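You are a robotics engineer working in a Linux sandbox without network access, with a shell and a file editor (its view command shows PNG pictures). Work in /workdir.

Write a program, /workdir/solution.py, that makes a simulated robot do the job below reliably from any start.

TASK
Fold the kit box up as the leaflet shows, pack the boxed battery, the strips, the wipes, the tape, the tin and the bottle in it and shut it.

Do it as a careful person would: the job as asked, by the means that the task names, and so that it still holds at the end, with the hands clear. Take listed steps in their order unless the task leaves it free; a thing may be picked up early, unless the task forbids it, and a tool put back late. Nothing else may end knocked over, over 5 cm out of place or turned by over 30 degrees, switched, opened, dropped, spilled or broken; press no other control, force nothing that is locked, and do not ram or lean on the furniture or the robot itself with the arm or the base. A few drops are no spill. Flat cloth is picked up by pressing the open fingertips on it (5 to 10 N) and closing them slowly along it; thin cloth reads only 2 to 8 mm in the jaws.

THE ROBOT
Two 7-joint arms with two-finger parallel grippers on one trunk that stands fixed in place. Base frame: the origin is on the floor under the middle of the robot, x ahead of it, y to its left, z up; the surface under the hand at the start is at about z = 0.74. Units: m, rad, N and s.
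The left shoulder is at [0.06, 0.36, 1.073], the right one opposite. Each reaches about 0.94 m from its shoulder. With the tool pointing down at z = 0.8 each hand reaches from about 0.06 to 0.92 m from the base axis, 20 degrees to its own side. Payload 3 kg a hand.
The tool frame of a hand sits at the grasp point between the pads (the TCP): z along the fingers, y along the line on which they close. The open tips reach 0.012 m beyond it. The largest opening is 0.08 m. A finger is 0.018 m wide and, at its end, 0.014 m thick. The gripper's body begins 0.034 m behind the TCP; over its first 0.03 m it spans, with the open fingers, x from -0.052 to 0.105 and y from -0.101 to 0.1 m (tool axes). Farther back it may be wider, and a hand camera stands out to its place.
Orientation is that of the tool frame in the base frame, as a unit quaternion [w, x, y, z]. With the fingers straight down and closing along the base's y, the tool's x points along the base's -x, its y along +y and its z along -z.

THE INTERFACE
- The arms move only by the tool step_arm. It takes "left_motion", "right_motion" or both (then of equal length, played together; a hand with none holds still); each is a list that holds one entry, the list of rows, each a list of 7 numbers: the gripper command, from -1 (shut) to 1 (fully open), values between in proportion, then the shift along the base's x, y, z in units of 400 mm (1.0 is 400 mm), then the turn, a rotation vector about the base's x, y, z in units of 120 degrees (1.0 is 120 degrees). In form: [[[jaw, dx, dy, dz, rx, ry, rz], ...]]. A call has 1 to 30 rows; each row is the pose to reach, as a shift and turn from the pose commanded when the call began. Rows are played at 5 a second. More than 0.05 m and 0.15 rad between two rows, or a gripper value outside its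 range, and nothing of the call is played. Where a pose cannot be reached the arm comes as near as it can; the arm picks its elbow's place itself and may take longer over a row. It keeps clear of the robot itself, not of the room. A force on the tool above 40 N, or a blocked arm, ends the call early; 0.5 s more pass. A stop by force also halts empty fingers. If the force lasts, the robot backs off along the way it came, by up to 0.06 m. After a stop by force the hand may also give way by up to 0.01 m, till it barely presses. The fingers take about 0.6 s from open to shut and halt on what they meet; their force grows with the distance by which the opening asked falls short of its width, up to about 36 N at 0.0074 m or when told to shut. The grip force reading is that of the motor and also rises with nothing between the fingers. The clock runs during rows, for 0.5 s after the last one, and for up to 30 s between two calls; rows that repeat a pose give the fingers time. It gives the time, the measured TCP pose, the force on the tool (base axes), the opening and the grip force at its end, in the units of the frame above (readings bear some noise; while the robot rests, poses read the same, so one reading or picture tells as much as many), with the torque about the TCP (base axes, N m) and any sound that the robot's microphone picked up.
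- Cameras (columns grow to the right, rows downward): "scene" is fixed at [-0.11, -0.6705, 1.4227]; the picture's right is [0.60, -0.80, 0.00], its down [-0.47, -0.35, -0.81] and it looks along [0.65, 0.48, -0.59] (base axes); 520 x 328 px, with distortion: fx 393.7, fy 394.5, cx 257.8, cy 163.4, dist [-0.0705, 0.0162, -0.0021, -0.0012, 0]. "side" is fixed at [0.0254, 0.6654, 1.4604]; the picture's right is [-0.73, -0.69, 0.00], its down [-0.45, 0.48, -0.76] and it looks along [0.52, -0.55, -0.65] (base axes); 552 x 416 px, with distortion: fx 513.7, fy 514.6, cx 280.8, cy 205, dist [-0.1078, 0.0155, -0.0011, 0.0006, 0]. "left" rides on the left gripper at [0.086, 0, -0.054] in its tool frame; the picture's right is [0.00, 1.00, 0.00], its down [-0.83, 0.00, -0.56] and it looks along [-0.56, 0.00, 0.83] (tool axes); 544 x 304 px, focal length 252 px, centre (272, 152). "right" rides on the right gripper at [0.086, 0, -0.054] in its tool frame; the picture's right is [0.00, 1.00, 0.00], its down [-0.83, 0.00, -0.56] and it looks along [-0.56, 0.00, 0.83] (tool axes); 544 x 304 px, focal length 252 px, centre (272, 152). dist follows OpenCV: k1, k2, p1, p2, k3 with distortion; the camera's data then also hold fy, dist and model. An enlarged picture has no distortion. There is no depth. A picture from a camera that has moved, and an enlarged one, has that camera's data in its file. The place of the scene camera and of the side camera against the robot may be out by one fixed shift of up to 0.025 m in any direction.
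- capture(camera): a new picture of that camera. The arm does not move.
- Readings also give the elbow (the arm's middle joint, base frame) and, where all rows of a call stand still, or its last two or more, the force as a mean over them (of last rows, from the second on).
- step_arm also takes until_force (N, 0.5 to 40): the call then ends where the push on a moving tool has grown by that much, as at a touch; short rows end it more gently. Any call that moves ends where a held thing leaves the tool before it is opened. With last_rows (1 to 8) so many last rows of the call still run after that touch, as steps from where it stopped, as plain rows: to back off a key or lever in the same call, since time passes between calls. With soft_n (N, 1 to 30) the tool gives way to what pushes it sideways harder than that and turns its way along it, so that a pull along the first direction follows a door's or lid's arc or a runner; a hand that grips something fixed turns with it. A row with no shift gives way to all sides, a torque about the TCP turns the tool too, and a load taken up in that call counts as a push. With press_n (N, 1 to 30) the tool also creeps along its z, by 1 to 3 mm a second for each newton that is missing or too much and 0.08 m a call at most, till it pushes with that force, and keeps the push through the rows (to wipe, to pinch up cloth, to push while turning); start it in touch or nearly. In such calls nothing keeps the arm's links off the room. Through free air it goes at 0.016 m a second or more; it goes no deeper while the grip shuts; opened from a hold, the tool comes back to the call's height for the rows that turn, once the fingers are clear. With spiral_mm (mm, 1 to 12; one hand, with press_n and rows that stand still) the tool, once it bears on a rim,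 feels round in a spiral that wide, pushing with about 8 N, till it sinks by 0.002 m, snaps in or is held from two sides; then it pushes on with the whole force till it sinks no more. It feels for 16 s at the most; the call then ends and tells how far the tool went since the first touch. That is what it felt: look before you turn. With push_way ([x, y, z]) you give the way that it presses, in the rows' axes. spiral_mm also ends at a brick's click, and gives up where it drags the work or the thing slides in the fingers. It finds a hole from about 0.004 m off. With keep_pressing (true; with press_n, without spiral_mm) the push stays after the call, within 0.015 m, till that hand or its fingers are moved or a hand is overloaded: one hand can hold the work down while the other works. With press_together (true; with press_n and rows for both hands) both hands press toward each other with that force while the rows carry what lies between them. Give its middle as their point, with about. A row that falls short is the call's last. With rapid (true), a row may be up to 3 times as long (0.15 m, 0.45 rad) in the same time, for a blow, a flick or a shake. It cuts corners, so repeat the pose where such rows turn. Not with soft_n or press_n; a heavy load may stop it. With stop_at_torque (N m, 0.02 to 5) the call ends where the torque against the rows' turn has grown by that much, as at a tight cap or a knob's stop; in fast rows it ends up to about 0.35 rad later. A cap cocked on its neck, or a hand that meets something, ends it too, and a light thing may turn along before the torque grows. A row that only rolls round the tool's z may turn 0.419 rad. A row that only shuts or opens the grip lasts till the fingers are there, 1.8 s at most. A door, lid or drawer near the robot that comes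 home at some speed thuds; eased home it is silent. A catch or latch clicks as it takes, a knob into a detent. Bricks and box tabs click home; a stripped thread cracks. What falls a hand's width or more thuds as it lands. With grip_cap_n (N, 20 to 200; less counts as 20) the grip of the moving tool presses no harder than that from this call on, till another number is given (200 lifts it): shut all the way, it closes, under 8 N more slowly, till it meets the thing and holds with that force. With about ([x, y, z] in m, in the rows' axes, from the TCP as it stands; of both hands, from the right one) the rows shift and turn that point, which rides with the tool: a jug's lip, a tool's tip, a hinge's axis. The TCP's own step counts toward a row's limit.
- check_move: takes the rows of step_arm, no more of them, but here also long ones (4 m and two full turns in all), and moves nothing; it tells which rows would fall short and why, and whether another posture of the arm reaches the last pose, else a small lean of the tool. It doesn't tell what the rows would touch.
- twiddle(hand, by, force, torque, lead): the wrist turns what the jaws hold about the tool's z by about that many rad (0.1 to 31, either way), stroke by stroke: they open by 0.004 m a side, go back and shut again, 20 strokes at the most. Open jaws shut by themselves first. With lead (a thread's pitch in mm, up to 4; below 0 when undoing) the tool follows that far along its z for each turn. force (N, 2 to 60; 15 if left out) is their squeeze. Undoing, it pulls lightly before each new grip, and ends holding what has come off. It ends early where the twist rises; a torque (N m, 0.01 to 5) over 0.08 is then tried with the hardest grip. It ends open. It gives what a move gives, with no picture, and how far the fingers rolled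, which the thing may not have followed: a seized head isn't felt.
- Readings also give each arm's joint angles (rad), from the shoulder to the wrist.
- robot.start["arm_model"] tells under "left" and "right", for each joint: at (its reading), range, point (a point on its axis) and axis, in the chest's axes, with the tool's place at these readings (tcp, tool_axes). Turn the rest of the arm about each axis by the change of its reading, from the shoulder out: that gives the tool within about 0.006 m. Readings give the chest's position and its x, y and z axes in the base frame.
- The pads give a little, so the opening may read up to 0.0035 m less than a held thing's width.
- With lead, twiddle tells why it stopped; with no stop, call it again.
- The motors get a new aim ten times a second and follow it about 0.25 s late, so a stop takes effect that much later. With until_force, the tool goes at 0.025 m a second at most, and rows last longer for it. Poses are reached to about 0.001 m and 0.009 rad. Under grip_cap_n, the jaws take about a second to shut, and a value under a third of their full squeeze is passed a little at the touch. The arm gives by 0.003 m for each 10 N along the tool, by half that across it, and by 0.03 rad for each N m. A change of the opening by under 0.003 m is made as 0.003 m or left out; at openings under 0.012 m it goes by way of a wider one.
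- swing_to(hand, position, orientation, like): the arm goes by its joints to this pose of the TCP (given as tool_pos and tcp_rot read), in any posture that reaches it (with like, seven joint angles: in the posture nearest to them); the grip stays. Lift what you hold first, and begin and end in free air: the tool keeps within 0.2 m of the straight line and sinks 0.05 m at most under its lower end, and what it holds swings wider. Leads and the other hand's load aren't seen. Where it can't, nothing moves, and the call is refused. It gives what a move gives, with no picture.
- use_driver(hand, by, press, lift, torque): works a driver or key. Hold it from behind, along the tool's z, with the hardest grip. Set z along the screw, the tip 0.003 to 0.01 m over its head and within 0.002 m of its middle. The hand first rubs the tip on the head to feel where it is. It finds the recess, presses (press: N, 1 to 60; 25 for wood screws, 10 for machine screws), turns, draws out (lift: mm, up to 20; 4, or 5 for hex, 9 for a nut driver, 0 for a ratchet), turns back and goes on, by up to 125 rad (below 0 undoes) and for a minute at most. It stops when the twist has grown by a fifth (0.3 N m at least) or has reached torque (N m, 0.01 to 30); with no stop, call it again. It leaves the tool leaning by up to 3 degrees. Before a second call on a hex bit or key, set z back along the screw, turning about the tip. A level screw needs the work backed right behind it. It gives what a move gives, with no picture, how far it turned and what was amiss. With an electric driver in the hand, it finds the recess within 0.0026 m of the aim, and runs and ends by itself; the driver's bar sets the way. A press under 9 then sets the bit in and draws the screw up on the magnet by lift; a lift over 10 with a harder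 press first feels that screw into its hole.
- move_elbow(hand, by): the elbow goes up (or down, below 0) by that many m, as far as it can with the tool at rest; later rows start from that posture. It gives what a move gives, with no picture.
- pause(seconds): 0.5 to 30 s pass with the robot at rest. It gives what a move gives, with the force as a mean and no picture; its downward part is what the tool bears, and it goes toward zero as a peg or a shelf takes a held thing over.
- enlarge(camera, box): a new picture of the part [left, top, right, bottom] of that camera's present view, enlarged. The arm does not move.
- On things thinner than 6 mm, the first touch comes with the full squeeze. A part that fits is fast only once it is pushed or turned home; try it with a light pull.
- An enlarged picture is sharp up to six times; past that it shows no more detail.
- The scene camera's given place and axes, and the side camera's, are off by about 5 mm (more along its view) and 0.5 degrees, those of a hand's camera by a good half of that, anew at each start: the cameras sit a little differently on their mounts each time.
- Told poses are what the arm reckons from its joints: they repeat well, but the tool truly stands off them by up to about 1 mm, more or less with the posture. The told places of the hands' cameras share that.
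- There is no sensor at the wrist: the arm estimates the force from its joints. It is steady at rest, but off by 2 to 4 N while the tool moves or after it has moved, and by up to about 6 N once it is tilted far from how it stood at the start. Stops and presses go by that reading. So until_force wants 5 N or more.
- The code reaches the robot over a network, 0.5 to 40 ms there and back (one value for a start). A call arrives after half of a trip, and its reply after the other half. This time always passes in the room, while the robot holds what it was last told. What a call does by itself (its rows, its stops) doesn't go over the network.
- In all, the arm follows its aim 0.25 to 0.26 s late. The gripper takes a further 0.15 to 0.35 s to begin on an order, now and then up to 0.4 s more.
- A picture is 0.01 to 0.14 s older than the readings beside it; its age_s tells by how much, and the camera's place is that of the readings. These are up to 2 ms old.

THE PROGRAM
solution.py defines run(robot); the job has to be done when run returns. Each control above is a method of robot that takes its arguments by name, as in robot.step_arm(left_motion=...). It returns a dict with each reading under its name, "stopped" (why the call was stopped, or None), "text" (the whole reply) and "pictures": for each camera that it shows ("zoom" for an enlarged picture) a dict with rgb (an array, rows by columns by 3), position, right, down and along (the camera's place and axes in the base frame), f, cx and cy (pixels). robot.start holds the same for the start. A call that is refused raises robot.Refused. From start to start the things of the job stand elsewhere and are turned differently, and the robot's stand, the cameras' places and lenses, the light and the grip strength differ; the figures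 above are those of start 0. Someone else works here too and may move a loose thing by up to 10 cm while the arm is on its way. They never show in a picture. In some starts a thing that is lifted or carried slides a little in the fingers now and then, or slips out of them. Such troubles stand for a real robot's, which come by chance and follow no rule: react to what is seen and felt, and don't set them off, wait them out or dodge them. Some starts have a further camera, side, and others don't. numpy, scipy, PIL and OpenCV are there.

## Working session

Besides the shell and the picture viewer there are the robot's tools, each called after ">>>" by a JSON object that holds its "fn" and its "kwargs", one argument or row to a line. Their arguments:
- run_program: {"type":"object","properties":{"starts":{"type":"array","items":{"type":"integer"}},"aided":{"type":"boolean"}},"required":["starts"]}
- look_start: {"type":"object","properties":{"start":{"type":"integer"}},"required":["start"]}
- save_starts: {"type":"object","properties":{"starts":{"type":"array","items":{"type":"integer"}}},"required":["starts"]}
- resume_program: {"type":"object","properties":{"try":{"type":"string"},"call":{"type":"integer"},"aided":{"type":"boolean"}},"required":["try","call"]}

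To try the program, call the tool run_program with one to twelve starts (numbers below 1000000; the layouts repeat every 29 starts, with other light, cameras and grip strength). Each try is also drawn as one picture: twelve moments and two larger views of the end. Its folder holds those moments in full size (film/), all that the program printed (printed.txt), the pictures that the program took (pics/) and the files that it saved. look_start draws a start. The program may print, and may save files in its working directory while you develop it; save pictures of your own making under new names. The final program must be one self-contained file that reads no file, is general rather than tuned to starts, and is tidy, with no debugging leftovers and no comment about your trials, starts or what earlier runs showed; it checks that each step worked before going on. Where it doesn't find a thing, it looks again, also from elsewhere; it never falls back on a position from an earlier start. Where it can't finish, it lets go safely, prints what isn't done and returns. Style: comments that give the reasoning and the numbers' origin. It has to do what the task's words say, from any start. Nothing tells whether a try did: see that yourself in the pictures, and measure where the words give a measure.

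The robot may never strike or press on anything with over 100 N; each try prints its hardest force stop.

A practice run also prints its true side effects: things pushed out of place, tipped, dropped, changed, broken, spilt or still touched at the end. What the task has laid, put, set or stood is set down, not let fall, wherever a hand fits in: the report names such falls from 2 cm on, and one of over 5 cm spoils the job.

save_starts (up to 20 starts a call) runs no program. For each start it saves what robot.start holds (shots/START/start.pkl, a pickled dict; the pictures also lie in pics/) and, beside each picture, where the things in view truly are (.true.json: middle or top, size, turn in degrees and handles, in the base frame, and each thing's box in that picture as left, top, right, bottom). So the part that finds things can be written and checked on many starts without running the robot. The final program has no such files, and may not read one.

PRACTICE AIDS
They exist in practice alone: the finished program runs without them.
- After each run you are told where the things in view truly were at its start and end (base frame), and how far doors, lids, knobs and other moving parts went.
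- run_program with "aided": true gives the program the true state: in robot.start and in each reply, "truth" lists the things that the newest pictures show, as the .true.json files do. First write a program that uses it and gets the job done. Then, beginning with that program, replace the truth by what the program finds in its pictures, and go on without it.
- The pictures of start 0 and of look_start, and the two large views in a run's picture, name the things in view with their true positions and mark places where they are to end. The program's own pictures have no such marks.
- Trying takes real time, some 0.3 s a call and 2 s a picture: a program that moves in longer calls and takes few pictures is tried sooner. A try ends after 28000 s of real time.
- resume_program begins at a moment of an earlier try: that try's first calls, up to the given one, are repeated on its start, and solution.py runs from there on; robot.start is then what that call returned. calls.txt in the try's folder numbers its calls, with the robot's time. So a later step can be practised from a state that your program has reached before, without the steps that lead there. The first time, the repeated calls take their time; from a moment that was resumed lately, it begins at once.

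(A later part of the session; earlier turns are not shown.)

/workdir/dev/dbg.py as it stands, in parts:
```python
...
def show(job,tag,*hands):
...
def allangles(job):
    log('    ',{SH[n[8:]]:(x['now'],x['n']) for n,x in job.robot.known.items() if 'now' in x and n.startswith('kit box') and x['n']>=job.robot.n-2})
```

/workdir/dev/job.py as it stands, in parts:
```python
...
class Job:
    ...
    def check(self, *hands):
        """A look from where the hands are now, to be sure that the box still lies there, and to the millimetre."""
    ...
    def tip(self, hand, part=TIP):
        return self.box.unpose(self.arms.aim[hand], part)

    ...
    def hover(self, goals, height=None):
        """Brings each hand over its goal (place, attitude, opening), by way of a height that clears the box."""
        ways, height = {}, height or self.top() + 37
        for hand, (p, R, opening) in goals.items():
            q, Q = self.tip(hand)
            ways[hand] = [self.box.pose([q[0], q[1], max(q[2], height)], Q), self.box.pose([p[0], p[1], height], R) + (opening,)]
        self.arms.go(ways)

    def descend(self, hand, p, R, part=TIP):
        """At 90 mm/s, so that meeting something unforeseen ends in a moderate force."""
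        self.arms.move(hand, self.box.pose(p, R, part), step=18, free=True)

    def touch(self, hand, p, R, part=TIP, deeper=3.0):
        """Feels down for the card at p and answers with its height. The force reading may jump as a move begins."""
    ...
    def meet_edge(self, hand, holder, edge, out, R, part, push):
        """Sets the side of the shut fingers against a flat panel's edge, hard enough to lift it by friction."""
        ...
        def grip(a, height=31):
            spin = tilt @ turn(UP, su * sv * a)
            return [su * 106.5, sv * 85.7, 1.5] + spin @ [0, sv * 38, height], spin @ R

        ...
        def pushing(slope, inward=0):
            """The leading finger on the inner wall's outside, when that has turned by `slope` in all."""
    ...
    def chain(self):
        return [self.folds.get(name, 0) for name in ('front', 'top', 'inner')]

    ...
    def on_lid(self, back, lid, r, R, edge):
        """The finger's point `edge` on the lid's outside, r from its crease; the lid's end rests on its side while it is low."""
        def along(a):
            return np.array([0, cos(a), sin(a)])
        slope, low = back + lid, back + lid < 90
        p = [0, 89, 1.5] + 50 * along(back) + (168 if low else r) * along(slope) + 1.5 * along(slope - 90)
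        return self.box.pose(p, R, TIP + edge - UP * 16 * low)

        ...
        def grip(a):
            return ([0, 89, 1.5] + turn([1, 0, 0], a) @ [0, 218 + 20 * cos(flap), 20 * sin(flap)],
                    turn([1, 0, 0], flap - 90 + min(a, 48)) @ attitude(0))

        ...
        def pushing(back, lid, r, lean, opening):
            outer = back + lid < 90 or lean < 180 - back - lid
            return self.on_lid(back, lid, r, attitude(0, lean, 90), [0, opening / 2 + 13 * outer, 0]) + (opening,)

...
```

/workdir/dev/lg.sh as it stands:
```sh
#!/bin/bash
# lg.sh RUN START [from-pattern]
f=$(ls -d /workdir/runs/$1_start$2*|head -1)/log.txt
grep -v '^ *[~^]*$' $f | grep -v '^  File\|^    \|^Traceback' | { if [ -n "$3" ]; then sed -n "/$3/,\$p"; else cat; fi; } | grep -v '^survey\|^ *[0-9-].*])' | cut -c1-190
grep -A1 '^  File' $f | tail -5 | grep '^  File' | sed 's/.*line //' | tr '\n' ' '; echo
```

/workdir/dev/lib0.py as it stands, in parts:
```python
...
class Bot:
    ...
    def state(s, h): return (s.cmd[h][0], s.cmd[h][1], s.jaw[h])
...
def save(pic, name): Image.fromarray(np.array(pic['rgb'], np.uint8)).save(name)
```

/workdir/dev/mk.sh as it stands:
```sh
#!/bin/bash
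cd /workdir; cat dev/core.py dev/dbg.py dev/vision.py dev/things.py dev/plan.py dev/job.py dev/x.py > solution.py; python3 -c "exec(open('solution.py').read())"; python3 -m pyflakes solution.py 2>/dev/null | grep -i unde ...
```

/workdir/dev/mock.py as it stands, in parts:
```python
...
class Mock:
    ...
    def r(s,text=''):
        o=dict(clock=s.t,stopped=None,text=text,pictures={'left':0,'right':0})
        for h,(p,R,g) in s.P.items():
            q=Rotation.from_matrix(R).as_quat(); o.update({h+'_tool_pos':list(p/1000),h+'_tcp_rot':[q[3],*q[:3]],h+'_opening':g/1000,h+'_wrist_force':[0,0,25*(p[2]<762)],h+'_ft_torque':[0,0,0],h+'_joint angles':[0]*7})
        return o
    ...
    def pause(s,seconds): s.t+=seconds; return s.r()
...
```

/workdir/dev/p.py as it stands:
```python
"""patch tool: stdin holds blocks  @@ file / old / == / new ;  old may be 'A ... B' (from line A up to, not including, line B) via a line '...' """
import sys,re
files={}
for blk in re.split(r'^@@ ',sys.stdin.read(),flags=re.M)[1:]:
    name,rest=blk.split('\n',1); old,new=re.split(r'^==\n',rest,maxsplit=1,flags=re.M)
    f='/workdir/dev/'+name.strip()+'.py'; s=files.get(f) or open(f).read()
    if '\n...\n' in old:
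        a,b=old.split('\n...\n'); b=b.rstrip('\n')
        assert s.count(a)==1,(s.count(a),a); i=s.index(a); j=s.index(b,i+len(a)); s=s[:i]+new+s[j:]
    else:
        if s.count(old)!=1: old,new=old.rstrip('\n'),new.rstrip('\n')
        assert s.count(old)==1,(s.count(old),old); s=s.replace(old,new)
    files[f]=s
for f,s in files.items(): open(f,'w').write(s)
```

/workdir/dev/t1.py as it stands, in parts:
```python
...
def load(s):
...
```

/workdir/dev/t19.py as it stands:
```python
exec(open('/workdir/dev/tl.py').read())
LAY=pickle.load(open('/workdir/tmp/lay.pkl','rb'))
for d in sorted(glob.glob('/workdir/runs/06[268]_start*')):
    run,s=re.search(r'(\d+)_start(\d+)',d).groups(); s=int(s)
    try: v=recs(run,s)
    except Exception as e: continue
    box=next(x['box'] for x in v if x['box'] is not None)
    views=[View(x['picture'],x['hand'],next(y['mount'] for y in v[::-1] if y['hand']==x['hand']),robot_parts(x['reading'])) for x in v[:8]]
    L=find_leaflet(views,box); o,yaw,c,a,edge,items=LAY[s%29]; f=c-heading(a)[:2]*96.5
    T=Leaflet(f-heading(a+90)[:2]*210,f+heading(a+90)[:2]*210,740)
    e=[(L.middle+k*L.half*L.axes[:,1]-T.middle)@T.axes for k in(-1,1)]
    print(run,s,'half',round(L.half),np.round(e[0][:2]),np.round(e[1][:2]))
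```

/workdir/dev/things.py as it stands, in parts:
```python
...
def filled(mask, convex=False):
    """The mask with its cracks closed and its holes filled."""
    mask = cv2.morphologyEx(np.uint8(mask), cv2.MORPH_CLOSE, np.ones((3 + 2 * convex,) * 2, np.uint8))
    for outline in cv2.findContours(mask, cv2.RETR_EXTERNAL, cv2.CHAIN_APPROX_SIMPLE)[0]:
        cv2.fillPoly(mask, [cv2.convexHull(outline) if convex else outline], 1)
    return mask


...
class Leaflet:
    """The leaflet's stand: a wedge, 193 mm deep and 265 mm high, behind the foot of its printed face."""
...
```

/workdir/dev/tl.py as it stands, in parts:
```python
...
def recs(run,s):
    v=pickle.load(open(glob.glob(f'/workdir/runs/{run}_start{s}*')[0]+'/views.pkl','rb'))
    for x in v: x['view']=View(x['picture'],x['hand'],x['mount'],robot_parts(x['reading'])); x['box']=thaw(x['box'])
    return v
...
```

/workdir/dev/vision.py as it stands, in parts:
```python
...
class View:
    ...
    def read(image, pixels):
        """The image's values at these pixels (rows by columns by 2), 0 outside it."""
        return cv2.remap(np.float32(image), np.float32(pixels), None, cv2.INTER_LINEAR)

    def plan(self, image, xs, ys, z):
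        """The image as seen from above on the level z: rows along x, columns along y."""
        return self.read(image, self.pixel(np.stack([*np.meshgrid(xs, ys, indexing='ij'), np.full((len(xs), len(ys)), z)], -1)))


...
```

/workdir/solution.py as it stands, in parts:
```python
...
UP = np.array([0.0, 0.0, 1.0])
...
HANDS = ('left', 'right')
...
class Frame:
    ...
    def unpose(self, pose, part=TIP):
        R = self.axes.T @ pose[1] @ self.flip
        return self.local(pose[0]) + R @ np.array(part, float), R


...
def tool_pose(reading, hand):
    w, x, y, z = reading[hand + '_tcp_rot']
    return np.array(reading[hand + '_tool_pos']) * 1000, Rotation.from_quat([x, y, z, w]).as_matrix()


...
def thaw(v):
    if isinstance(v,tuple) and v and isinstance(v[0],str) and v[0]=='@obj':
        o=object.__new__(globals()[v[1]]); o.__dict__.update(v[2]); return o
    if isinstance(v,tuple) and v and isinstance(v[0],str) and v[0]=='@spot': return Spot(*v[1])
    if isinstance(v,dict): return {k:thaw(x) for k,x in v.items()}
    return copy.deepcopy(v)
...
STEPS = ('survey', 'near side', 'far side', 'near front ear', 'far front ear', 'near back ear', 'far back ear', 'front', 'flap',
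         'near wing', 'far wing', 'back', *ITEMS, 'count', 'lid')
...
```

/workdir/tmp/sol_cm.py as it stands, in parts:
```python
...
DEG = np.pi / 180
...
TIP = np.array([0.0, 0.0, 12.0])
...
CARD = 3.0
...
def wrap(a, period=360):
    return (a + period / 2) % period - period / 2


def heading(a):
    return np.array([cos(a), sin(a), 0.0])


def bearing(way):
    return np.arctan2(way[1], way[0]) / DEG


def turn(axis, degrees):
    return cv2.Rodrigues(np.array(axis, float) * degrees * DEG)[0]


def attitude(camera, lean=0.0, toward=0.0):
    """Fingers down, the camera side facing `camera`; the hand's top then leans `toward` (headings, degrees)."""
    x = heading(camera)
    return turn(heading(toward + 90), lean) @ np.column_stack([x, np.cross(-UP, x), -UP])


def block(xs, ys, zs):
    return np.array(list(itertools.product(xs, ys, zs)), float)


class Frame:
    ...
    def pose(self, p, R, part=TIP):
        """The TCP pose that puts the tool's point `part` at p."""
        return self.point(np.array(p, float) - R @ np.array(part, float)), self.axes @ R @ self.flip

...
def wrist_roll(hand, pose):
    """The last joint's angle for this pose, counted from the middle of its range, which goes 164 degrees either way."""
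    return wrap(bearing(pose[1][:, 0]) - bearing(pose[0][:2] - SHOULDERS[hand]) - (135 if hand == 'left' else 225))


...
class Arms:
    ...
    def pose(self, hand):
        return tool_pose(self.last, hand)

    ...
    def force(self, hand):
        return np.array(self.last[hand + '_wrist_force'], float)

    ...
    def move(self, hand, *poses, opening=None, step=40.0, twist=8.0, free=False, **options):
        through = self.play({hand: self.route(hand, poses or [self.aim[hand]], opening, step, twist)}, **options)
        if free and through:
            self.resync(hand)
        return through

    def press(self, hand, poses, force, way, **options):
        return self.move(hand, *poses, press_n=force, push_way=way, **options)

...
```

```bash
cd /workdir && python3 dev/p.py <<'E'
@@ things
    level, cell = box.origin[2], 3.0
...
def find_table_edge
==
    level, cell = box.origin[2], 3.0
    xs, ys, points, votes = np.arange(box.origin[0], 1250, cell), np.arange(-650, 650, cell), [], 0
    for view in views:
        white = view.plan(filled((view.light > 1.33) & (abs(view.warmth) < 0.2 * view.light) & view.free), xs, ys, level) > 0.5
        white = cv2.morphologyEx(np.uint8(white), cv2.MORPH_OPEN, np.ones((3, 3), np.uint8))
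        _, labels, stats, _ = cv2.connectedComponentsWithStats(white)
        sheet = (labels > 0) & (stats[labels, 4] * cell ** 2 > 8000)
        first, free = sheet.argmax(0), view.plan(view.free, xs, ys, level) > 0.99
        points += [(xs[i] - cell / 2, ys[j]) for j, i in enumerate(first) if i > 3 and free[i - 3, j]]
        votes = votes + np.where(sheet, 1, -1) * free
    points, best = np.array(points).reshape(-1, 2), []
    for angle in np.arange(-35, 35, 1.0) if len(points) else ():
        across = points @ heading(angle)[:2]
        counts, bins = np.histogram(across, np.arange(0, 1500, 3))
        peak = bins[np.convolve(counts, [1, 1, 1], 'same').argmax()] + 1.5
        best = max(best, points[abs(across - peak) < 5], key=len)
    if len(best) < 60:
        return None
    # Seen edge-on, the sheet seems to go on beyond its foot. The foot is the 420 mm with the most votes just behind that line.
    line = np.polyfit(best[:, 1], best[:, 0], 1)
    votes = votes[np.clip(np.int32((np.polyval(line, ys) - xs[0]) / cell) + 3, 0, len(xs) - 1), np.arange(len(ys))]
    votes = np.convolve(votes, np.ones(round(420 / cell)), 'valid')
    likely = ys[np.flatnonzero(votes > 0.98 * votes.max())]
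    return Leaflet(*[np.array([np.polyval(line, y), y]) for y in (likely[0], likely[-1] + 420)], level)


E
sed -i "s/    box=next(x\['box'\] for x in v if x\['box'\] is not None)/    box=next((x['box'] for x in v if x['box'] is not None),None)\n    if box is None: continue/" dev/t19.py; python3 dev/t19.py
```

```text
062 58 half 221 [   1. -231.] [  1. 210.]
062 61 half 225 [   3. -223.] [ -5. 226.]
062 62 half 220 [   1. -257.] [ -3. 182.]
062 80 half 224 [   5. -221.] [  3. 227.]
066 87 half 222 [   2. -228.] [ -0. 216.]
066 89 half 221 [   2. -216.] [  2. 225.]
066 91 half 221 [  -0. -260.] [ -5. 182.]
066 97 half 227 [   5. -229.] [ -3. 226.]
068 100 half 226 [   2. -215.] [  4. 238.]
068 109 half 224 [   6. -224.] [  4. 224.]
068 116 half 221 [  -2. -228.] [  1. 213.]
068 120 half 218 [  -1. -254.] [ -5. 182.]
068 126 half 226 [   5. -226.] [ -4. 226.]
068 93 half 222 [   4. -221.] [  2. 223.]
068 94 half 219 [   2. -220.] [  2. 219.]
```

```bash
cd /workdir && cat > /tmp/t.py <<'E'
exec(open('/workdir/dev/tl.py').read())
v=recs('068',120)[:8]; xs,ys=np.arange(1250,650,-2.),np.arange(600,-200,-2.)
ims=[]
for x in v:
    V=x['view']; im=np.uint8(np.clip(V.plan(V.rgb,xs,ys,740)*110,0,255)); im[V.plan(V.free,xs,ys,740)<.99]//=3
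    for y in(13,433): cv2.line(im,(int((600-y)/2),0),(int((600-y)/2),300),(255,0,0))
    ims.append(im)
Image.fromarray(np.vstack([np.hstack(ims[i:i+4]) for i in range(0,8,4)])).save('/tmp/a.png')
E
python3 /tmp/t.py
```

```text
(no output)
```

View /tmp/a.png

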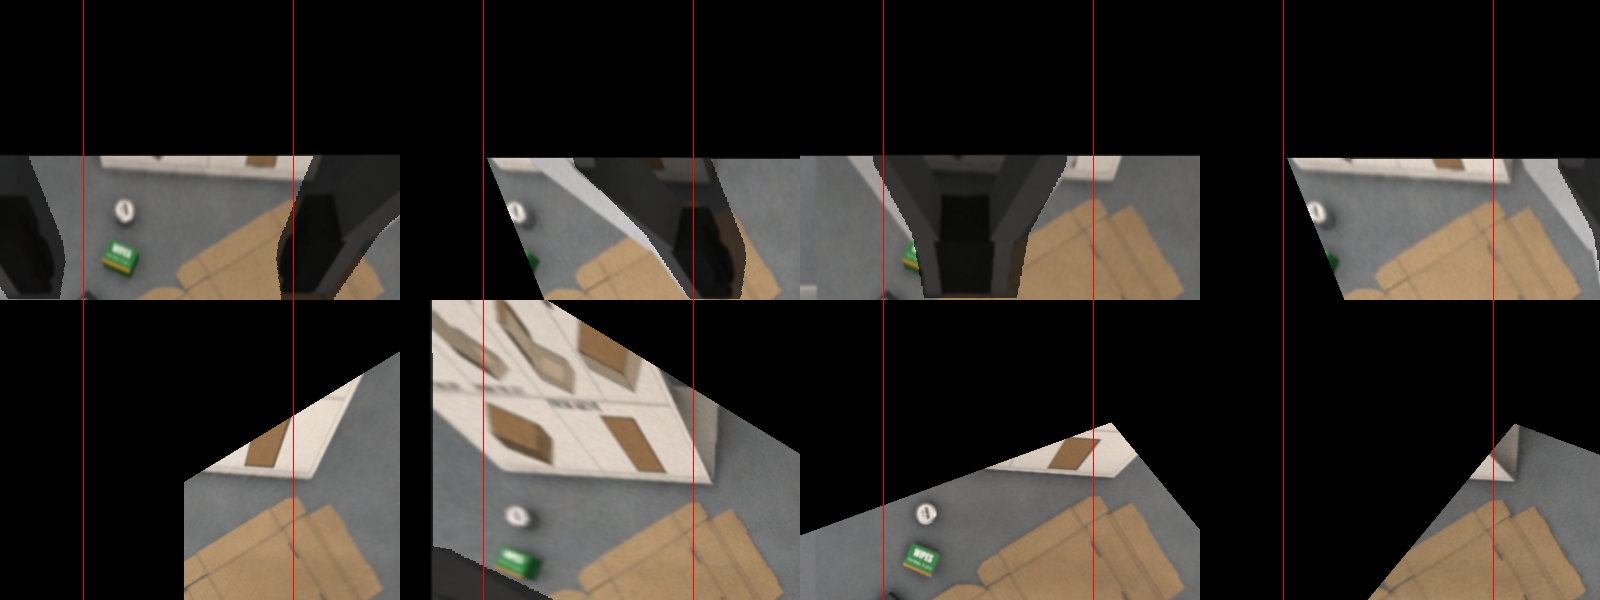

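```bash
cd /workdir && cat > dev/t20.py <<'E'
import sys,pickle,glob,numpy as np,re
exec(open('/workdir/solution.py').read())
np.set_printoptions(precision=0,suppress=True,linewidth=200)
for d in sorted(glob.glob(f'/workdir/runs/{sys.argv[1]}_start*')):
    S=pickle.load(open(d+'/states.pkl','rb')); out=[]
    for n in sorted(S)[3:]:
        for h in HANDS:
            f=np.array(S[n]['arms']['last'][h+'_wrist_force']); f0=np.array(S[n-2]['arms']['last'][h+'_wrist_force']); f1=np.array(S[n-1]['arms']['last'][h+'_wrist_force'])
            if f[2]>20 and f1[2]<18 and f0[2]<8 and S[n]['arms']['jaw'][h]==0 and 'box' in S[n]['job']:
                box=thaw(S[n]['job']['box']); p,R=box.unpose(tool_pose(S[n]['arms']['last'],h))
                if p[2]<12:
                    z=R[:,2]; way=-UP; K=np.linalg.inv(np.eye(3)+np.outer(z,z)); m=-K@way; m=m/m[2]*(f-f0)[2]
                    print(d[-6:],n,next(s for s in STEPS if s not in S[n]['job']['done']).ljust(15),h[0],'idle',box.axes.T@f0,'press-idle',box.axes.T@(f-f0),'model',m)
E
python3 dev/t20.py 068 | sort -k3,5 -s | awk '{k=$3$4$5; c[k]++; if(c[k]<=5) print}' | cut -c1-150
```

```text
art120 80 far side        l idle [-0. -2. -1.] press-idle [10.  5. 25.] model [-0. -7. 25.]
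tart94 62 far side        l idle [3. 1. 1.] press-idle [ 7.  4. 24.] model [-0. -7. 24.]
art100 85 far side        r idle [-1. -0.  0.] press-idle [ 8.  4. 26.] model [ 0. -7. 26.]
art109 82 far side        r idle [-1.  2.  3.] press-idle [ 7.  4. 22.] model [ 0. -6. 22.]
art116 172 far side        r idle [ 2. -1.  1.] press-idle [ 4.  6. 23.] model [ 0. -6. 23.]
art126 197 far side        r idle [ 0.  0. -1.] press-idle [ 6.  3. 25.] model [-0. -7. 25.]
tart93 109 far side        r idle [ 1. -1.  0.] press-idle [ 5.  5. 24.] model [-0. -7. 24.]
art100 300 far wing        l idle [-1. -0. -0.] press-idle [ 5. -7. 27.] model [-0.  8. 27.]
art100 323 far wing        l idle [-0.  1. -0.] press-idle [ 5. -7. 26.] model [-0.  8. 26.]
art109 316 far wing        l idle [ 0. -0. -0.] press-idle [ 6. -3. 27.] model [-0.  8. 27.]
art116 403 far wing        l idle [-2. -0.  1.] press-idle [ 5. -5. 25.] model [-0.  8. 25.]
art126 396 far wing        l idle [-2. -0. -2.] press-idle [ 6. -7. 28.] model [-0.  9. 28.]
art120 296 far wing        r idle [-0.  1.  1.] press-idle [ 9. -8. 25.] model [-0.  8. 25.]
tart94 278 far wing        r idle [-2.  1.  3.] press-idle [ 8. -7. 23.] model [-0.  7. 23.]
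art100 246 flap            l idle [-1.  1.  1.] press-idle [ 8. -4. 26.] model [-0.  8. 26.]
art109 249 flap            l idle [ 1.  0. -2.] press-idle [ 8. -1. 28.] model [ 0.  9. 28.]
art116 333 flap            l idle [-1.  0.  0.] press-idle [ 6. -3. 25.] model [-0.  8. 25.]
art116 359 flap            l idle [-2. -1.  0.] press-idle [ 6. -2. 25.] model [ 0.  8. 25.]
art126 342 flap            l idle [-0. -1.  1.] press-idle [ 6. -7. 25.] model [-0.  8. 25.]
art120 243 flap            r idle [ 2. -1.  1.] press-idle [ 9. -7. 26.] model [-0.  8. 26.]
tart94 224 flap            r idle [-3.  0.  2.] press-idle [ 8. -7. 25.] model [-0.  8. 25.]
art120 159 front           l idle [ 1. -2. -0.] press-idle [10.  7. 25.] model [-0. -4. 25.]
art120 187 front           l idle [ 1. -1. -0.] press-idle [ 9.  4. 23.] model [-0. -4. 23.]
tart94 141 front           l idle [ 2. -1. -0.] press-idle [ 9.  5. 24.] model [-0. -4. 24.]
tart94 169 front           l idle [ 2. -1. -1.] press-idle [ 8.  5. 25.] model [-0. -4. 25.]
art100 164 front           r idle [-1.  1.  1.] press-idle [ 7.  7. 23.] model [-0. -4. 23.]
art100 191 front           r idle [-1.  0.  1.] press-idle [ 9.  7. 24.] model [-0. -4. 24.]
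art109 161 front           r idle [-1. -1.  1.] press-idle [ 6.  8. 20.] model [-0. -3. 20.]
art109 188 front           r idle [-0.  2.  1.] press-idle [ 7.  6. 23.] model [-0. -4. 23.]
art116 251 front           r idle [ 1. -2. -0.] press-idle [ 5.  8. 23.] model [-0. -4. 23.]
art100 138 near back ear   l idle [1. 1. 1.] press-idle [ 4.  2. 21.] model [ 0.  3. 21.]
art109 135 near back ear   l idle [ 1. -0. -0.] press-idle [ 7.  1. 24.] model [-0.  4. 24.]
art116 225 near back ear   l idle [ 0. -0. -0.] press-idle [ 4.  1. 22.] model [-0.  4. 22.]
art120 133 near back ear   r idle [-0. -0.  1.] press-idle [ 9. -0. 24.] model [-0.  4. 24.]
art126 261 near back ear   l idle [-1. -2.  1.] press-idle [ 5.  1. 21.] model [-0.  3. 21.]
art100 112 near front ear  r idle [-1.  1. -1.] press-idle [ 7.  1. 26.] model [-0. -4. 26.]
art109 109 near front ear  r idle [-1. -0.  3.] press-idle [ 6.  5. 21.] model [-0. -3. 21.]
art116 199 near front ear  r idle [ 1. -1. -0.] press-idle [ 4.  3. 24.] model [-0. -4. 24.]
art120 107 near front ear  l idle [ 1. -3. -2.] press-idle [11.  4. 26.] model [-0. -4. 26.]
art126 235 near front ear  r idle [ 1. -0.  0.] press-idle [ 7.  2. 24.] model [-0. -4. 24.]
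art100 24 near side       l idle [-0. -0.  0.] press-idle [ 8. -7. 28.] model [ 8.  4. 28.]
art100 47 near side       l idle [0. 0. 0.] press-idle [ 9. -8. 28.] model [ 8.  4. 28.]
art116 24 near side       l idle [-1. -1.  1.] press-idle [ 7. -8. 27.] model [ 8.  4. 27.]
art116 47 near side       l idle [-1. -0.  1.] press-idle [ 6. -6. 24.] model [ 7.  3. 24.]
art116 70 near side       l idle [-1. -1.  0.] press-idle [ 7. -6. 25.] model [ 7.  3. 25.]
art109 25 near side       r idle [-0. -1.  2.] press-idle [ 4. 12. 26.] model [ 7. -4. 26.]
art100 273 near wing       l idle [ 0. -1. -0.] press-idle [ 7. -6. 25.] model [-0.  8. 25.]
art109 276 near wing       l idle [ 1. -0. -0.] press-idle [10. -6. 27.] model [ 0.  8. 27.]
art109 299 near wing       l idle [-0.  1. -1.] press-idle [11. -6. 27.] model [-0.  8. 27.]
art116 376 near wing       l idle [-1.  1.  0.] press-idle [ 8. -6. 26.] model [-0.  8. 26.]
art126 369 near wing       l idle [-1. -1.  0.] press-idle [ 7. -8. 26.] model [-0.  8. 26.]
art120 270 near wing       r idle [0. 1. 1.] press-idle [13. -9. 25.] model [-0.  8. 25.]
tart94 251 near wing       r idle [-2.  1.  2.] press-idle [11. -8. 24.] model [ 0.  7. 24.]
```

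```bash
cd /workdir && for s in 120 94 100 109 93 116; do echo "--- $s"; bash dev/lg.sh 068 $s '==== front' | sed '/engaged/q' | grep -v 'check\|^plan' | cut -c1-170; done
```

```text
--- 120
==== front #152 t=288
   #165 STOP stopped in row 3 (right hand): the force on the tool passed its limit at 40 N (the readings are from after the stop); the commanded pose is now the measured 
#165 down 2.8: t=303 r(1.3,-212.2,0.3) F(1,1,1) op0.0 
#169 preload: t=308 r(0.2,-206.2,0.3) F(1,-13,0) op0.0 l(-1.1,19.5,3.3) F(10,4,25) op0.0 
#170 lifted: t=314 r(0.2,-168.1,73.9) F(0,0,-1) op0.0 inner=-2 top=7
#175 inspect share 0.97 +-0.4 moved [0.1, 0.3],-0.3 err [1.0, 0.5],-0.1 front=4/0 top=1/7 inner=-2/-2
!!!! UPSET Upset('the front wall did not come up') ['fold_front']
==== front #175 t=322
#180 inspect share 0.98 +-0.4 moved [-0.0, 0.1],0.0 err [0.9, 0.6],-0.1 inner=-4/-2 front=2/0 top=6/7
#193 down 2.9: t=344 r(0.5,-212.5,0.1) F(2,0,5) op0.2 
#196 preload: t=348 r(0.4,-205.5,0.4) F(1,-11,6) op0.0 l(-1.5,19.7,3.3) F(10,3,25) op0.0 
#197 lifted: t=354 r(0.7,-169.6,70.8) F(1,-2,0) op0.0 off(-2,-0,-0d,tilt0) inner=10 top=24 front=32
#202 inspect share 0.98 +-0.4 moved [0.1, 0.2],-0.3 err [1.7, 0.3],0.2 inner=-2/0 front=16/11 top=4/8
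#213 engaged 3.6: t=375 r(-0.2,-201.3,16.4) F(2,-7,2) op0.0 off(-2,1,0d,tilt0) inner=0 top=9 front=11
--- 94
==== front #134 t=260
#147 down 3.3: t=276 r(0.7,-211.4,1.1) F(-1,1,0) op0.0 
#150 preload: t=280 r(0.8,-207.4,1.0) F(0,-12,2) op0.0 l(0.0,20.1,3.0) F(11,4,25) op0.0 
#151 lifted: t=286 r(0.3,-167.7,73.8) F(-0,1,0) op0.0 inner=-2 top=7
   unwound right [-1.1 -0.7  1.3  2.3  0.7  1.4 -0.1] [ 0.5 -0.1 -0.1  2.4  0.1  1.1  0.4]
#157 inspect share 0.98 +-0.4 moved [0.5, 0.0],-0.2 err [0.7, 0.9],0.0 front=3/-0 top=2/7
!!!! UPSET Upset('the front wall did not come up') ['fold_front']
==== front #157 t=298
#162 inspect share 0.98 +-0.4 moved [-0.1, -0.2],0.0 err [0.5, 0.7],0.0 top=7/7 front=1/-0
#175 down 2.9: t=320 r(0.8,-211.8,0.2) F(2,-0,6) op0.0 
#178 preload: t=323 r(0.3,-207.7,0.2) F(-1,-12,6) op0.0 l(-0.5,19.5,3.0) F(10,3,25) op0.0 
#179 lifted: t=330 r(0.6,-171.4,70.7) F(-3,-2,-0) op0.0 inner=10 top=23 front=32
#184 inspect share 0.98 +-0.4 moved [0.0, -0.6],-0.3 err [0.0, 0.4],-0.1 top=8/8 inner=0/0 front=13/12
#195 engaged 2.9: t=351 r(-0.2,-201.6,17.2) F(-0,-7,3) op0.0 inner=0 top=9 front=11
--- 100
==== front #157 t=302
#170 down 3.4: t=317 l(0.9,-212.1,0.7) F(-1,0,-2) op0.0 
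#173 preload: t=321 l(0.8,-206.2,0.8) F(1,-12,0) op0.0 r(-0.9,19.5,3.9) F(5,7,24) op0.0 
#174 lifted: t=327 l(0.9,-167.2,73.5) F(-1,-1,-1) op0.0 inner=-2 top=6
#179 inspect share 0.98 +-0.4 moved [0.3, -0.1],0.1 err [-0.4, -0.4],0.1 front=-2/0 top=9/6
!!!! UPSET Upset('the front wall did not come up') ['fold_front']
==== front #179 t=335
#184 inspect share 0.98 +-0.4 moved [0.1, -0.2],0.1 err [-0.4, -0.7],0.1 inner=-4/-2 front=3/0 top=4/6
#197 down 3.3: t=357 l(0.9,-212.1,0.6) F(1,1,1) op0.0 
#200 preload: t=361 l(0.7,-206.0,0.9) F(-0,-12,1) op0.0 r(-1.1,20.0,3.7) F(7,7,25) op0.0 
#201 lifted: t=367 l(0.6,-168.6,73.2) F(-1,-2,1) op0.0 inner=10 top=22 front=33
#206 inspect share 0.98 +-0.4 moved [-0.7, -0.2],0.2 err [0.4, -0.7],-0.0 inner=1/0 front=16/12 top=2/8
#217 engaged 4.8: t=389 l(0.8,-200.0,18.4) F(1,-8,3) op0.0 off(-1,2,0d,tilt0) inner=0 top=8 front=12
--- 109
==== front #154 t=295
#167 down 3.7: t=311 l(0.2,-213.1,1.0) F(1,3,-0) op0.0 off(2,-1,-0d,tilt0) 
#170 preload: t=315 l(0.2,-207.6,1.3) F(-1,-12,-2) op0.0 r(0.5,19.4,3.5) F(5,9,26) op0.0 off(2,-1,-0d,tilt0) 
#171 lifted: t=321 l(0.1,-168.4,74.0) F(0,1,-2) op0.0 off(2,-1,-0d,tilt0) inner=-2 top=6
#176 inspect share 0.99 +-0.4 moved [0.9, 0.5],-0.0 err [-0.7, 1.7],-0.2 near side=89/86 top=8/6 inner=-2/-2
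!!!! UPSET Upset('the front wall did not come up') ['fold_front']
==== front #176 t=329
#181 inspect share 0.99 +-0.4 moved [0.1, -0.3],-0.0 err [-0.6, 1.4],-0.2 near side=89/86 front=-3/1 top=11/6 inner=1/-2
#194 down 3.8: t=351 l(0.6,-212.7,0.9) F(-1,2,-2) op0.0 off(2,-0,-0d,tilt0) 
#197 preload: t=354 l(0.3,-206.6,2.5) F(-3,-13,-0) op0.0 r(0.8,19.6,3.4) F(6,7,24) op0.0 off(2,-0,-0d,tilt0) 
#198 lifted: t=360 l(0.5,-169.1,74.3) F(1,-2,-2) op0.0 off(2,-0,-0d,tilt0) inner=10 top=22 front=33
#203 inspect share 0.98 +-0.4 moved [0.9, 1.2],-0.0 err [-1.1, 1.3],-0.0 near side=89/86 front=13/12 top=7/8
#214 engaged 2.4: t=382 l(-0.1,-201.8,17.4) F(2,-5,1) op0.0 inner=0 top=8 front=12
--- 93
==== front #181 t=318
#194 down 3.7: t=334 l(0.2,-212.0,0.9) F(2,1,1) op0.0 front=-0
#197 preload: t=338 l(0.2,-208.2,1.1) F(-1,-12,1) op0.0 r(-1.4,19.5,3.4) F(5,4,23) op0.0 
#198 lifted: t=344 l(0.4,-173.2,73.9) F(-0,-6,2) op0.0 inner=14 top=19 front=30
#203 inspect share 0.98 +-0.4 moved [0.7, -0.1],0.2 err [0.8, 1.1],0.2 front=11/10 top=9/5 inner=-5/-1
#214 engaged 1.5: t=365 l(-0.1,-204.8,10.9) F(-1,-6,1) op0.0 inner=-1 top=6 front=10
--- 116
==== front #244 t=405
#257 down 3.2: t=420 l(0.3,-212.7,0.9) F(-2,-0,0) op0.0 
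#260 preload: t=424 l(0.6,-207.7,0.7) F(-1,-10,2) op0.0 r(-0.2,19.4,3.6) F(6,7,26) op0.0 
#261 lifted: t=430 l(0.2,-170.3,73.7) F(-2,-1,-1) op0.0 inner=-2 top=4
#266 inspect share 0.98 +-0.4 moved [0.8, -0.2],0.1 err [-0.0, 0.6],0.3 front=3/0 top=0/4
!!!! UPSET Upset('the front wall did not come up') ['fold_front']
==== front #266 t=438
#271 inspect share 0.98 +-0.5 moved [-0.1, 0.3],-0.0 err [-0.2, 0.9],0.2 top=7/4 front=-1/0
#284 down 3.0: t=460 l(-0.3,-212.3,0.1) F(-1,-1,5) op0.0 
#287 preload: t=464 l(-0.3,-207.0,0.1) F(-2,-12,4) op0.0 r(-1.2,19.2,3.7) F(7,8,25) op0.0 
#288 lifted: t=470 l(-0.1,-171.3,71.7) F(-2,-5,0) op0.0 inner=11 top=21 front=31
#293 inspect share 0.98 +-0.4 moved [0.0, 0.3],0.2 err [0.6, 0.3],0.1 top=3/7 front=15/11
#304 engaged 2.8: t=492 l(0.2,-202.1,16.2) F(0,-7,0) op0.0 inner=0 top=7 front=11
```

```bash
cd /workdir && python3 dev/p.py <<'E'
@@ core
        for p, R, *more in poses:
...
            tilt = Rotation
==
        rolled = (self.last[hand + '_joint angles'][6] / DEG + 45) * (1 if hand == 'left' else -1)
        for p, R, *more in poses:
            jaw = more[0] if more else jaw
            # A roll may have to go the long way round, to stay within the last joint's range.
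            roll = wrap(bearing(R[:, 0]) - bearing(R0[:, 0]))
            if abs(roll) > 30:
                roll += 360 * round((wrist_roll(hand, (p, R)) - rolled - roll) / 360)
            rolled += roll
@@ job
    def bear(self, hand, force):
...
    # ------------------------------------------------------------ folding
==
    def bear(self, hand):
        """Presses with the holding force and goes on doing so. The arm's give adds a sideways push, which is corrected."""
        arms = self.arms
        for share in (0, 1, 1):
            p, R = arms.aim[hand]
            # Sideways, the force changes by 2 to 3 N for each mm.
            shift = share * np.clip((arms.force(hand) + self.holding) * [1, 1, 0] / 3, -5, 5)
            arms.press(hand, [(p + shift, R)] * 3, -self.holding[2], [0, 0, -1], keep_pressing=True, may_stop=True)

    def hold_for(self, holder, u, v, R, force, hand, p, Q, opening=0):
        """One hand pins the card to the table with its shut fingers, while the other waits over its work at p."""
        self.hover({holder: ((u, v), R, 0), hand: (p, Q, opening)})
        self.check()
        self.hover({holder: ((u, v), R, 0)})
        spot = np.array([u, v, CARD + (block((-9, 9), (-13, 13), (0,)) @ R[2]).max()])
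        self.descend(holder, spot + UP * 5, R)
        self.touch(holder, spot, R)
        # The table's friction alone would not bear the work's push, so the holder also pushes toward the other hand.
        toward = heading(90 * round(bearing(np.array(p[:2]) - (u, v)) / 90))
        self.holding = force * (self.box.axes @ toward / 5 - UP)
        self.bear(holder)
        show(self, 'holding', holder)  # DEV
        self.check(hand)

@@ job
        if arms.force(holder)[2] < 0.5 * self.hold_force:
            self.bear(holder, self.hold_force)
==
        if arms.force(holder)[2] < -0.5 * self.holding[2]:
            self.bear(holder)
@@ job
        self.meet_edge(hand, self.B, np.array([0, -194.3, 0]), -90, R, part, 12)
...
    def roll_front
==
        # At first the edge lies at the very fingertip and soon slips off. After a first, low lift it meets the finger higher up.
        for height, seconds in ((43, 1), (73, 3)):
            self.meet_edge(hand, self.B, np.array([0, -194.3, 0]), -90, R, part, 12)
            # A steady push would buckle the 105 mm chain. Bowed by 3 mm, it keeps up 10 N by its own spring.
            p = self.tip(hand, part)[0]
            arms.move(hand, *[at(p + [0, 105 - np.sqrt(105 ** 2 - h * h) + 3 * min(1, h / 40) ** 1.2, h], R, part)
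                              for h in [1, 2, 3, 4, 6, 8, *range(10, height + 1, 3)]])
            show(self, 'lifted', hand)  # DEV
            arms.pause(seconds)
            p = self.tip(hand, part)[0]
            arms.move(hand, at(p + [0, -4, 8], R, part), at([0, -225, p[2] + 8], R, part), step=20, free=True)

@@ job
        return self.box.pose(p, R, TIP + edge - UP * 16 * low)
...
    def fold_back
==
        return self.box.pose(p, R, TIP + edge - UP * np.interp(slope, (10, 25), (9, 16)) * low)

    def tuck_back_ears(self):
        """An ear that rests short of square overhangs the back wall's crease and jams it. One finger gets it farther than a pinch."""
        for su in (1, -1):
            def behind(a, off=0, w=30):
                p = [su * 106.5, 85.7, w] + turn(UP, su * a) @ [su * (1.5 + off), 42, 0]
                return self.box.pose(p, attitude(90, np.interp(a, (90, 140), (0, 14)), 90), TIP + [-9, 13 * su, 0])

            p, R = self.box.unpose(behind(88, 8))
            self.hover({self.B: (p, R, 0)})
            self.descend(self.B, p, R)
            angles = np.linspace(88, 158, 10)
            self.arms.move(self.B, *[behind(a) for a in angles])
            show(self, 'tucked ear', self.B, self.F)  # DEV
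            self.arms.pause(6)
            self.arms.move(self.B, *[behind(a) for a in angles[-2::-2]], behind(88, 4), behind(88, 4, 70))
            show(self, 'left ear', self.B, self.F)  # DEV
        self.folds.update({'near back ear': 95, 'far back ear': 95})

@@ job
                    turn([1, 0, 0], flap - 90 + min(a, 48)) @ attitude(0))

        def lifting(slope, lid=8):
            return self.on_lid(slope - lid, lid, 152, attitude(90, np.clip(60 - slope * 2 / 3, 0, 45), 90), [-9, 0, 0])
==
                    turn([1, 0, 0], flap - 90 + min(a, 52)) @ attitude(0))

        def lifting(slope):
            lid = np.interp(slope, (10, 35, 88, 102), (0, 8, 8, 12))
            return self.on_lid(slope - lid, lid, 152, attitude(90, np.interp(slope, (10, 25, 90), (33, 43, 0)), 90), [-9, 0, 0])
@@ job
        self.tuck_back_ears(min(160 + 5 * self.attempt, 170))
        if start < 20:
==
        if self.folds['far back ear'] < 95 and start < 20:
            self.tuck_back_ears()
        if start < 14:
@@ job
            arms.move(B, *[self.box.pose(*grip(a)) for a in np.arange(start + 3, 58, 3)])
            arms.pause(3)
            arms.move(B, *[self.box.pose(*grip(a)) for a in range(54, 26, -3)])
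==
            arms.move(B, *[self.box.pose(*grip(a)) for a in np.linspace(start, 63, 21)[1:]])
            arms.pause(6)
            arms.move(B, *[self.box.pose(*grip(a)) for a in range(60, 23, -3)])
@@ job
        p, R = self.box.unpose(lifting(25))
...
        show(self, 'up', B)
==
        # The finger has to begin under the lid's end: higher up it would push on the flap and buckle the lid.
        start = max(10, start - 8)
        p, R = self.box.unpose(lifting(start))
        self.hover({B: (p + [0, 30, 0], R, 0)}, 160)
        self.descend(B, p + [0, 30, 0], R)
        show(self, 'under', B); allangles(self)  # DEV
        arms.move(B, *[lifting(slope) for slope in np.linspace(start, 88, 9)], lifting(102), step=10)
@@ job
        way = [(slope - 6, 6, 0, min(35, 60 - slope * 0.6), 0) for slope in (25, 35, 45, 60, 75, 88)]
...
        p, Q = self.box.unpose(pushing(*way[0]))
==
        way = [(slope - 6, 6, 0, min(35, 60 - slope * 0.6), 0) for slope in (17, 25, 35, 45, 60, 75, 88)]
        way += [(89, lid, 152, 8, 0) for lid in (12, 25, 38, 50)]
        now = self.folds['back'] + self.folds['lid']
        way = [state for state in way if state[0] + state[1] > min(now - 18, 138)]
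@@ job
        self.attempt, self.misses = 0, []
==
        self.attempt, self.misses, self.holding = 0, [], np.zeros(3)
E
sed -i "s/h+'_joint angles':\[0\]\*7/h+'_joint angles':[0]*6+[(wrist_roll(h,(p,R))*(1 if h=='left' else -1)-45)*DEG]/; s/\[0,0,25\*(p\[2\]<762)\]/list(-J.holding*(p[2]<762)) if 'J' in globals() else [0,0,0]/" dev/mock.py
grep -n "self.hold(\|hold_force" dev/job.py; bash dev/mk.sh; python3 dev/mock.py 0 4 6 22; cat dev/allmock.sh dev/cm.py dev/xc2.py
```

```text
03:39:10
0 done 20 of 20 t=793 calls 383 cpu 5
4 done 20 of 20 t=790 calls 381 cpu 5
6 done 20 of 20 t=782 calls 379 cpu 5
22 done 20 of 20 t=830 calls 404 cpu 5
cd /workdir; dev/mk.sh; (for k in 0 1; do python3 dev/mock.py $(seq $k 2 28) -v > tmp/m$k.txt 2>&1 & done; wait; cat tmp/m[01].txt | grep '!!!!\|Trace\|Error\| done ' | cut -c1-150 | grep -v 'done 20')
python3 dev/chunks.py $(seq 0 28); cat dev/core.py dev/dbg.py dev/xc.py > solution.py
import re,sys,pickle,numpy as np,glob
src=open('/workdir/dev/core.py').read(); exec(src)
C=pickle.load(open('/workdir/tmp/chunks.pkl','rb'))
L=open(glob.glob(f'/workdir/runs/{sys.argv[1]}_*')[0]+'/log.txt').read().splitlines()
out=[]
for (s,name,K),l in zip(C,L):
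    for m in re.finditer(r'(left|right) hand would fall short: row ([\d, ]+) \(row (\d+): ([^;(]*)[^;]*; short by ([\d.]+) m and ([\d.]+) rad',l):
        h=m[1]; r=int(m[3])-1; r0=int(m[2].split(',')[0])-1
        def d(h,r):
            p,R=K[r][h]; return f"{h[0]}({p[0]:.0f},{p[1]:.0f},{p[2]-752:.0f}) c{bearing(R[:,0])%360:.0f} w{wrist_roll(h,K[r][h]):.0f} l{np.degrees(np.arccos(-R[2,2])):.0f}"
        out.append((name,m[4][:12],f"{s:2d} {name:10s} {h[0]} rows {m[2].replace(' ','')}/{len(K)} {m[4].replace('the arm would meet the ','').replace(' at its end','')} {float(m[5])*1000:.0f}mm {float(m[6])/DEG:.0f}d {d(h,r)}"+(' '+d(HANDS[h=='left'],r) if 'meet' in m[4] else '')))
for o in sorted(out,key=lambda o:o[:2]): print(o[2])
def run(robot):
    P={h:tool_pose(robot.start,h) for h in HANDS}
    def first(h,rows):
        t=robot.check_move(**{h+'_motion':[rows]})['text']
        m=re.search(r'row ([\d, ]+) \(row \d+: ([^;(]*)',t)
        return (int(m[1].split(',')[0])-1,m[2]) if m else (None,'')
    for h,s in (('right',-1),('left',1)):
      for x,y in ((310,120),(350,40),(450,0),(450,-70),(650,0),(400,400),(750,400)):
        p=np.array([x,s*y,790.]); o=''
        for d in (1,-1):
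            angles=[d*a for a in list(range(0,80,20))+list(range(80,280,8))][:29]
            rows=[[0,*(p-P[h][0])/400,0,0,a/120] for a in angles]
            k,why=first(h,rows)
            o+=f" | {'ok' if k is None else round(angles[k]+180-bearing(p[:2]-SHOULDERS[h])-(135 if s>0 else 225))} {why[:14]}"
        log(h,x,y,o)
    h='right'
    for b in (40,0):
      for lean in (0,12):
        o=''
        for z in (0,30,60,90,130,180,260,330):
            rs=np.arange(340,100,-10); R=attitude(180+b,lean,b)
            rows=[[0,*(np.r_[SHOULDERS[h]+r*heading(b)[:2],740+z]-R@TIP-P[h][0])/400,*Rotation.from_matrix(R@P[h][1].T).as_rotvec()/(120*DEG)] for r in rs]
            k,why=first(h,rows); o+=f" z{z}:{None if k is None else rs[k]}({why[6:10]})"
        log(b,lean,o)
```

```bash
cd /workdir; cat dev/chunks.py dev/xc.py; ONLY="far wing" bash dev/allmock.sh
```

```text
import pickle,sys,itertools,numpy as np
from scipy.spatial.transform import Rotation as Ro
import os; ONLY=os.environ.get('ONLY','').split(',') if os.environ.get('ONLY') else None
H=('left','right'); out=[]
def dev(T,i,j):
    w,best=0,None
    for h in H:
        P=np.array([t[h][0] for t in T[i:j+1]]); R=Ro.from_matrix([t[h][1] for t in T[i:j+1]])
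        k=np.linspace(0,1,j-i+1)[:,None]; d=P[-1]-P[0]; L=np.linalg.norm(d)
        u=np.clip((P-P[0])@d/L**2,0,1)[:,None] if L>30 else k
        e=np.linalg.norm(P-P[0]-u*d,axis=1)/12
        rv=(R[-1]*R[0].inv()).as_rotvec()
        e=np.maximum(e,(R*(Ro.from_rotvec(u*rv)*R[0]).inv()).magnitude()/0.2)
        if np.linalg.norm(rv)>0.7: e[len(e)//2]=max(e[len(e)//2],1.01)
        if e[1:-1].size and e[1:-1].max()>w: w,best=e[1:-1].max(),i+1+e[1:-1].argmax()
    return w,best
def thin(T,n=27):
    keep=[0,len(T)-1]
    while True:
        w,b=max((dev(T,i,j) for i,j in zip(keep,keep[1:])),key=lambda x:x[0])
        if w<1 or len(keep)>=n: return [T[k] for k in keep],w
        keep=sorted(keep+[b])
STEPS=['survey','near side','far side','near front ear','far front ear','near back ear','far back ear','front','flap','near wing','far wing','back','battery','strips','wipes','tape','tin','bottle','count','lid']
for s in map(int,sys.argv[1:]):
    TR=pickle.load(open(f'/workdir/tmp/track{s}.pkl','rb'))
    for prev,g in itertools.groupby(TR,key=lambda t:t[0]):
        if prev=='': continue
        T=[t[1] for t in g]; name=STEPS[STEPS.index(prev)+1]
        # split where both hands are high
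        cuts=[0]+[i for i in range(1,len(T)-1) if all(T[i][h][0][2]>1000 for h in H) and not all(T[i-1][h][0][2]>1000 for h in H)]+[len(T)-1]
        for a,b in zip(cuts,cuts[1:]):
            if b-a>8:
                K,w=thin(T[a:b+1]); lead={h:(np.r_[K[0][h][0][:2],max(K[0][h][0][2],900)],K[0][h][1]) for h in H}
                if name in('far back ear',) or ONLY and name not in ONLY: K=[]
                if K: out.append((s,name,[lead]+K))
pickle.dump(out,open('/workdir/tmp/chunks.pkl','wb')); print(len(out),'chunks',np.mean([len(c[2]) for c in out]))
def run(robot):
    P={h:tool_pose(robot.start,h) for h in HANDS}; t0=time.time()
    for s,name,K in pickle.load(open('/workdir/tmp/chunks.pkl','rb')):
        rows={}
        for h in HANDS:
            out,last=[],UP*DEG*(wrist_roll(h,K[0][h])-wrist_roll(h,P[h]))
            for k in K:
                rv=Rotation.from_matrix(k[h][1]@P[h][1].T).as_rotvec(); n=np.linalg.norm(rv)+1e-9
                last=min((rv,rv*(1-2*np.pi/n)),key=lambda r:np.linalg.norm(r-last))
                out.append([0,*(k[h][0]-P[h][0])/400,*last/(120*DEG)])
            rows[h+'_motion']=[out]
        try: t=robot.check_move(**rows)['text']
        except robot.Refused as e: t='REFUSED '+str(e)
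        log(s,name,len(K),'|',t.replace('\n',' // ')[:700])
        if time.time()-t0>1500: break
03:39:40
29 chunks 23.0
```

```bash
cd /workdir && ONLY=back python3 dev/chunks.py $(seq 0 28)
```

```text
29 chunks 28.0
```

>>> {"fn": "run_program", "kwargs": {
  "starts": [29],
  "aided": true
}}

```text
start 29: the program ran to its end; ended at 0 s after 29 calls; force stops 0; side effects: none; picture: runs/073_start29/film.png
truly, at the start (base frame, m): kit box middle [0.446, -0.032, 0.741], turned -158.0 degrees; boxed battery middle [0.569, 0.376, 0.748], turned -137.0 degrees; kit box inside top [0.446, -0.034, 0.743], turned -158.0 degrees; strips middle [0.537, -0.457, 0.748], turned -13.0 degrees; wipes middle [0.529, 0.225, 0.749], turned -56.0 degrees; tape middle [0.355, -0.427, 0.75], turned -60.0 degrees; tin middle [0.647, 0.205, 0.749], turned 153.0 degrees; bottle middle [0.628, -0.455, 0.749], turned -126.0 degrees; kit box lid flap middle [0.569, -0.336, 0.741], turned to 0.0 degrees (shut 90.0, open 0.0); kit box right lid wing middle [0.418, -0.288, 0.741], turned to 0.0 degrees (shut 90.0, open 0.0); kit box lid middle [0.53, -0.239, 0.741], turned to 0.0 degrees (shut 90.0, open 0.0); kit box left front ear middle [0.524, 0.124, 0.741], turned to -0.0 degrees (shut 90.0, open 0.0); kit box wall top middle [0.392, 0.1, 0.741], turned to -0.0 degrees (shut 90.0, open 0.0); kit box front wall middle [0.403, 0.074, 0.741], turned to -0.0 degrees (shut 90.0, open 0.0); kit box inner wall middle [0.382, 0.126, 0.741], turned to -0.0 degrees (shut 90.0, open 0.0); kit box left lid wing middle [0.643, -0.196, 0.741], turned to 0.0 degrees (shut 90.0, open 0.0)
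truly, at the end (base frame, m): kit box middle [0.446, -0.032, 0.741], turned -158.0 degrees; boxed battery middle [0.569, 0.376, 0.748], turned -137.0 degrees; kit box inside top [0.446, -0.034, 0.743], turned -158.0 degrees; strips middle [0.537, -0.457, 0.748], turned -13.0 degrees; wipes middle [0.529, 0.225, 0.749], turned -56.0 degrees; tape middle [0.355, -0.427, 0.75], turned -60.0 degrees; tin middle [0.647, 0.205, 0.749], turned 153.0 degrees; bottle middle [0.628, -0.455, 0.749], turned -126.0 degrees; kit box lid flap middle [0.569, -0.336, 0.741], turned to 0.0 degrees (shut 90.0, open 0.0); kit box right lid wing middle [0.418, -0.288, 0.741], turned to 0.0 degrees (shut 90.0, open 0.0); kit box lid middle [0.53, -0.239, 0.741], turned to 0.0 degrees (shut 90.0, open 0.0); kit box left front ear middle [0.524, 0.124, 0.741], turned to -0.0 degrees (shut 90.0, open 0.0); kit box wall top middle [0.392, 0.1, 0.741], turned to -0.0 degrees (shut 90.0, open 0.0); kit box front wall middle [0.403, 0.074, 0.741], turned to -0.0 degrees (shut 90.0, open 0.0); kit box inner wall middle [0.382, 0.126, 0.741], turned to -0.0 degrees (shut 90.0, open 0.0); kit box left lid wing middle [0.643, -0.196, 0.741], turned to 0.0 degrees (shut 90.0, open 0.0)
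truly, parts that move: kit box lid flap turns from 90 (shut) to 0 (open) degrees: 0 at the start, 0 to 0 on the way, 0 at the end; kit box right lid wing turns from 90 (shut) to 0 (open) degrees: 0 at the start, 0 to 0 on the way, 0 at the end; kit box lid turns from 90 (shut) to 0 (open) degrees: 0 at the start, 0 to 0 on the way, 0 at the end; kit box left front ear turns from 90 (shut) to 0 (open) degrees: -0 at the start, -0 to -0 on the way, -0 at the end; kit box wall top turns from 90 (shut) to 0 (open) degrees: -0 at the start, -0 to -0 on the way, -0 at the end; kit box front wall turns from 90 (shut) to 0 (open) degrees: -0 at the start, -0 to -0 on the way, -0 at the end; kit box inner wall turns from 90 (shut) to 0 (open) degrees: -0 at the start, -0 to -0 on the way, -0 at the end; kit box left lid wing turns from 90 (shut) to 0 (open) degrees: 0 at the start, 0 to 0 on the way, 0 at the end
```

```bash
cd /workdir && python3 dev/cm.py 073; head -3 runs/073_start29/log.txt | cut -c1-300; bash dev/mk.sh
```

```text
0 back 28 | every row is in reach
1 back 28 | every row is in reach
2 back 28 | every row is in reach
03:44:01
```

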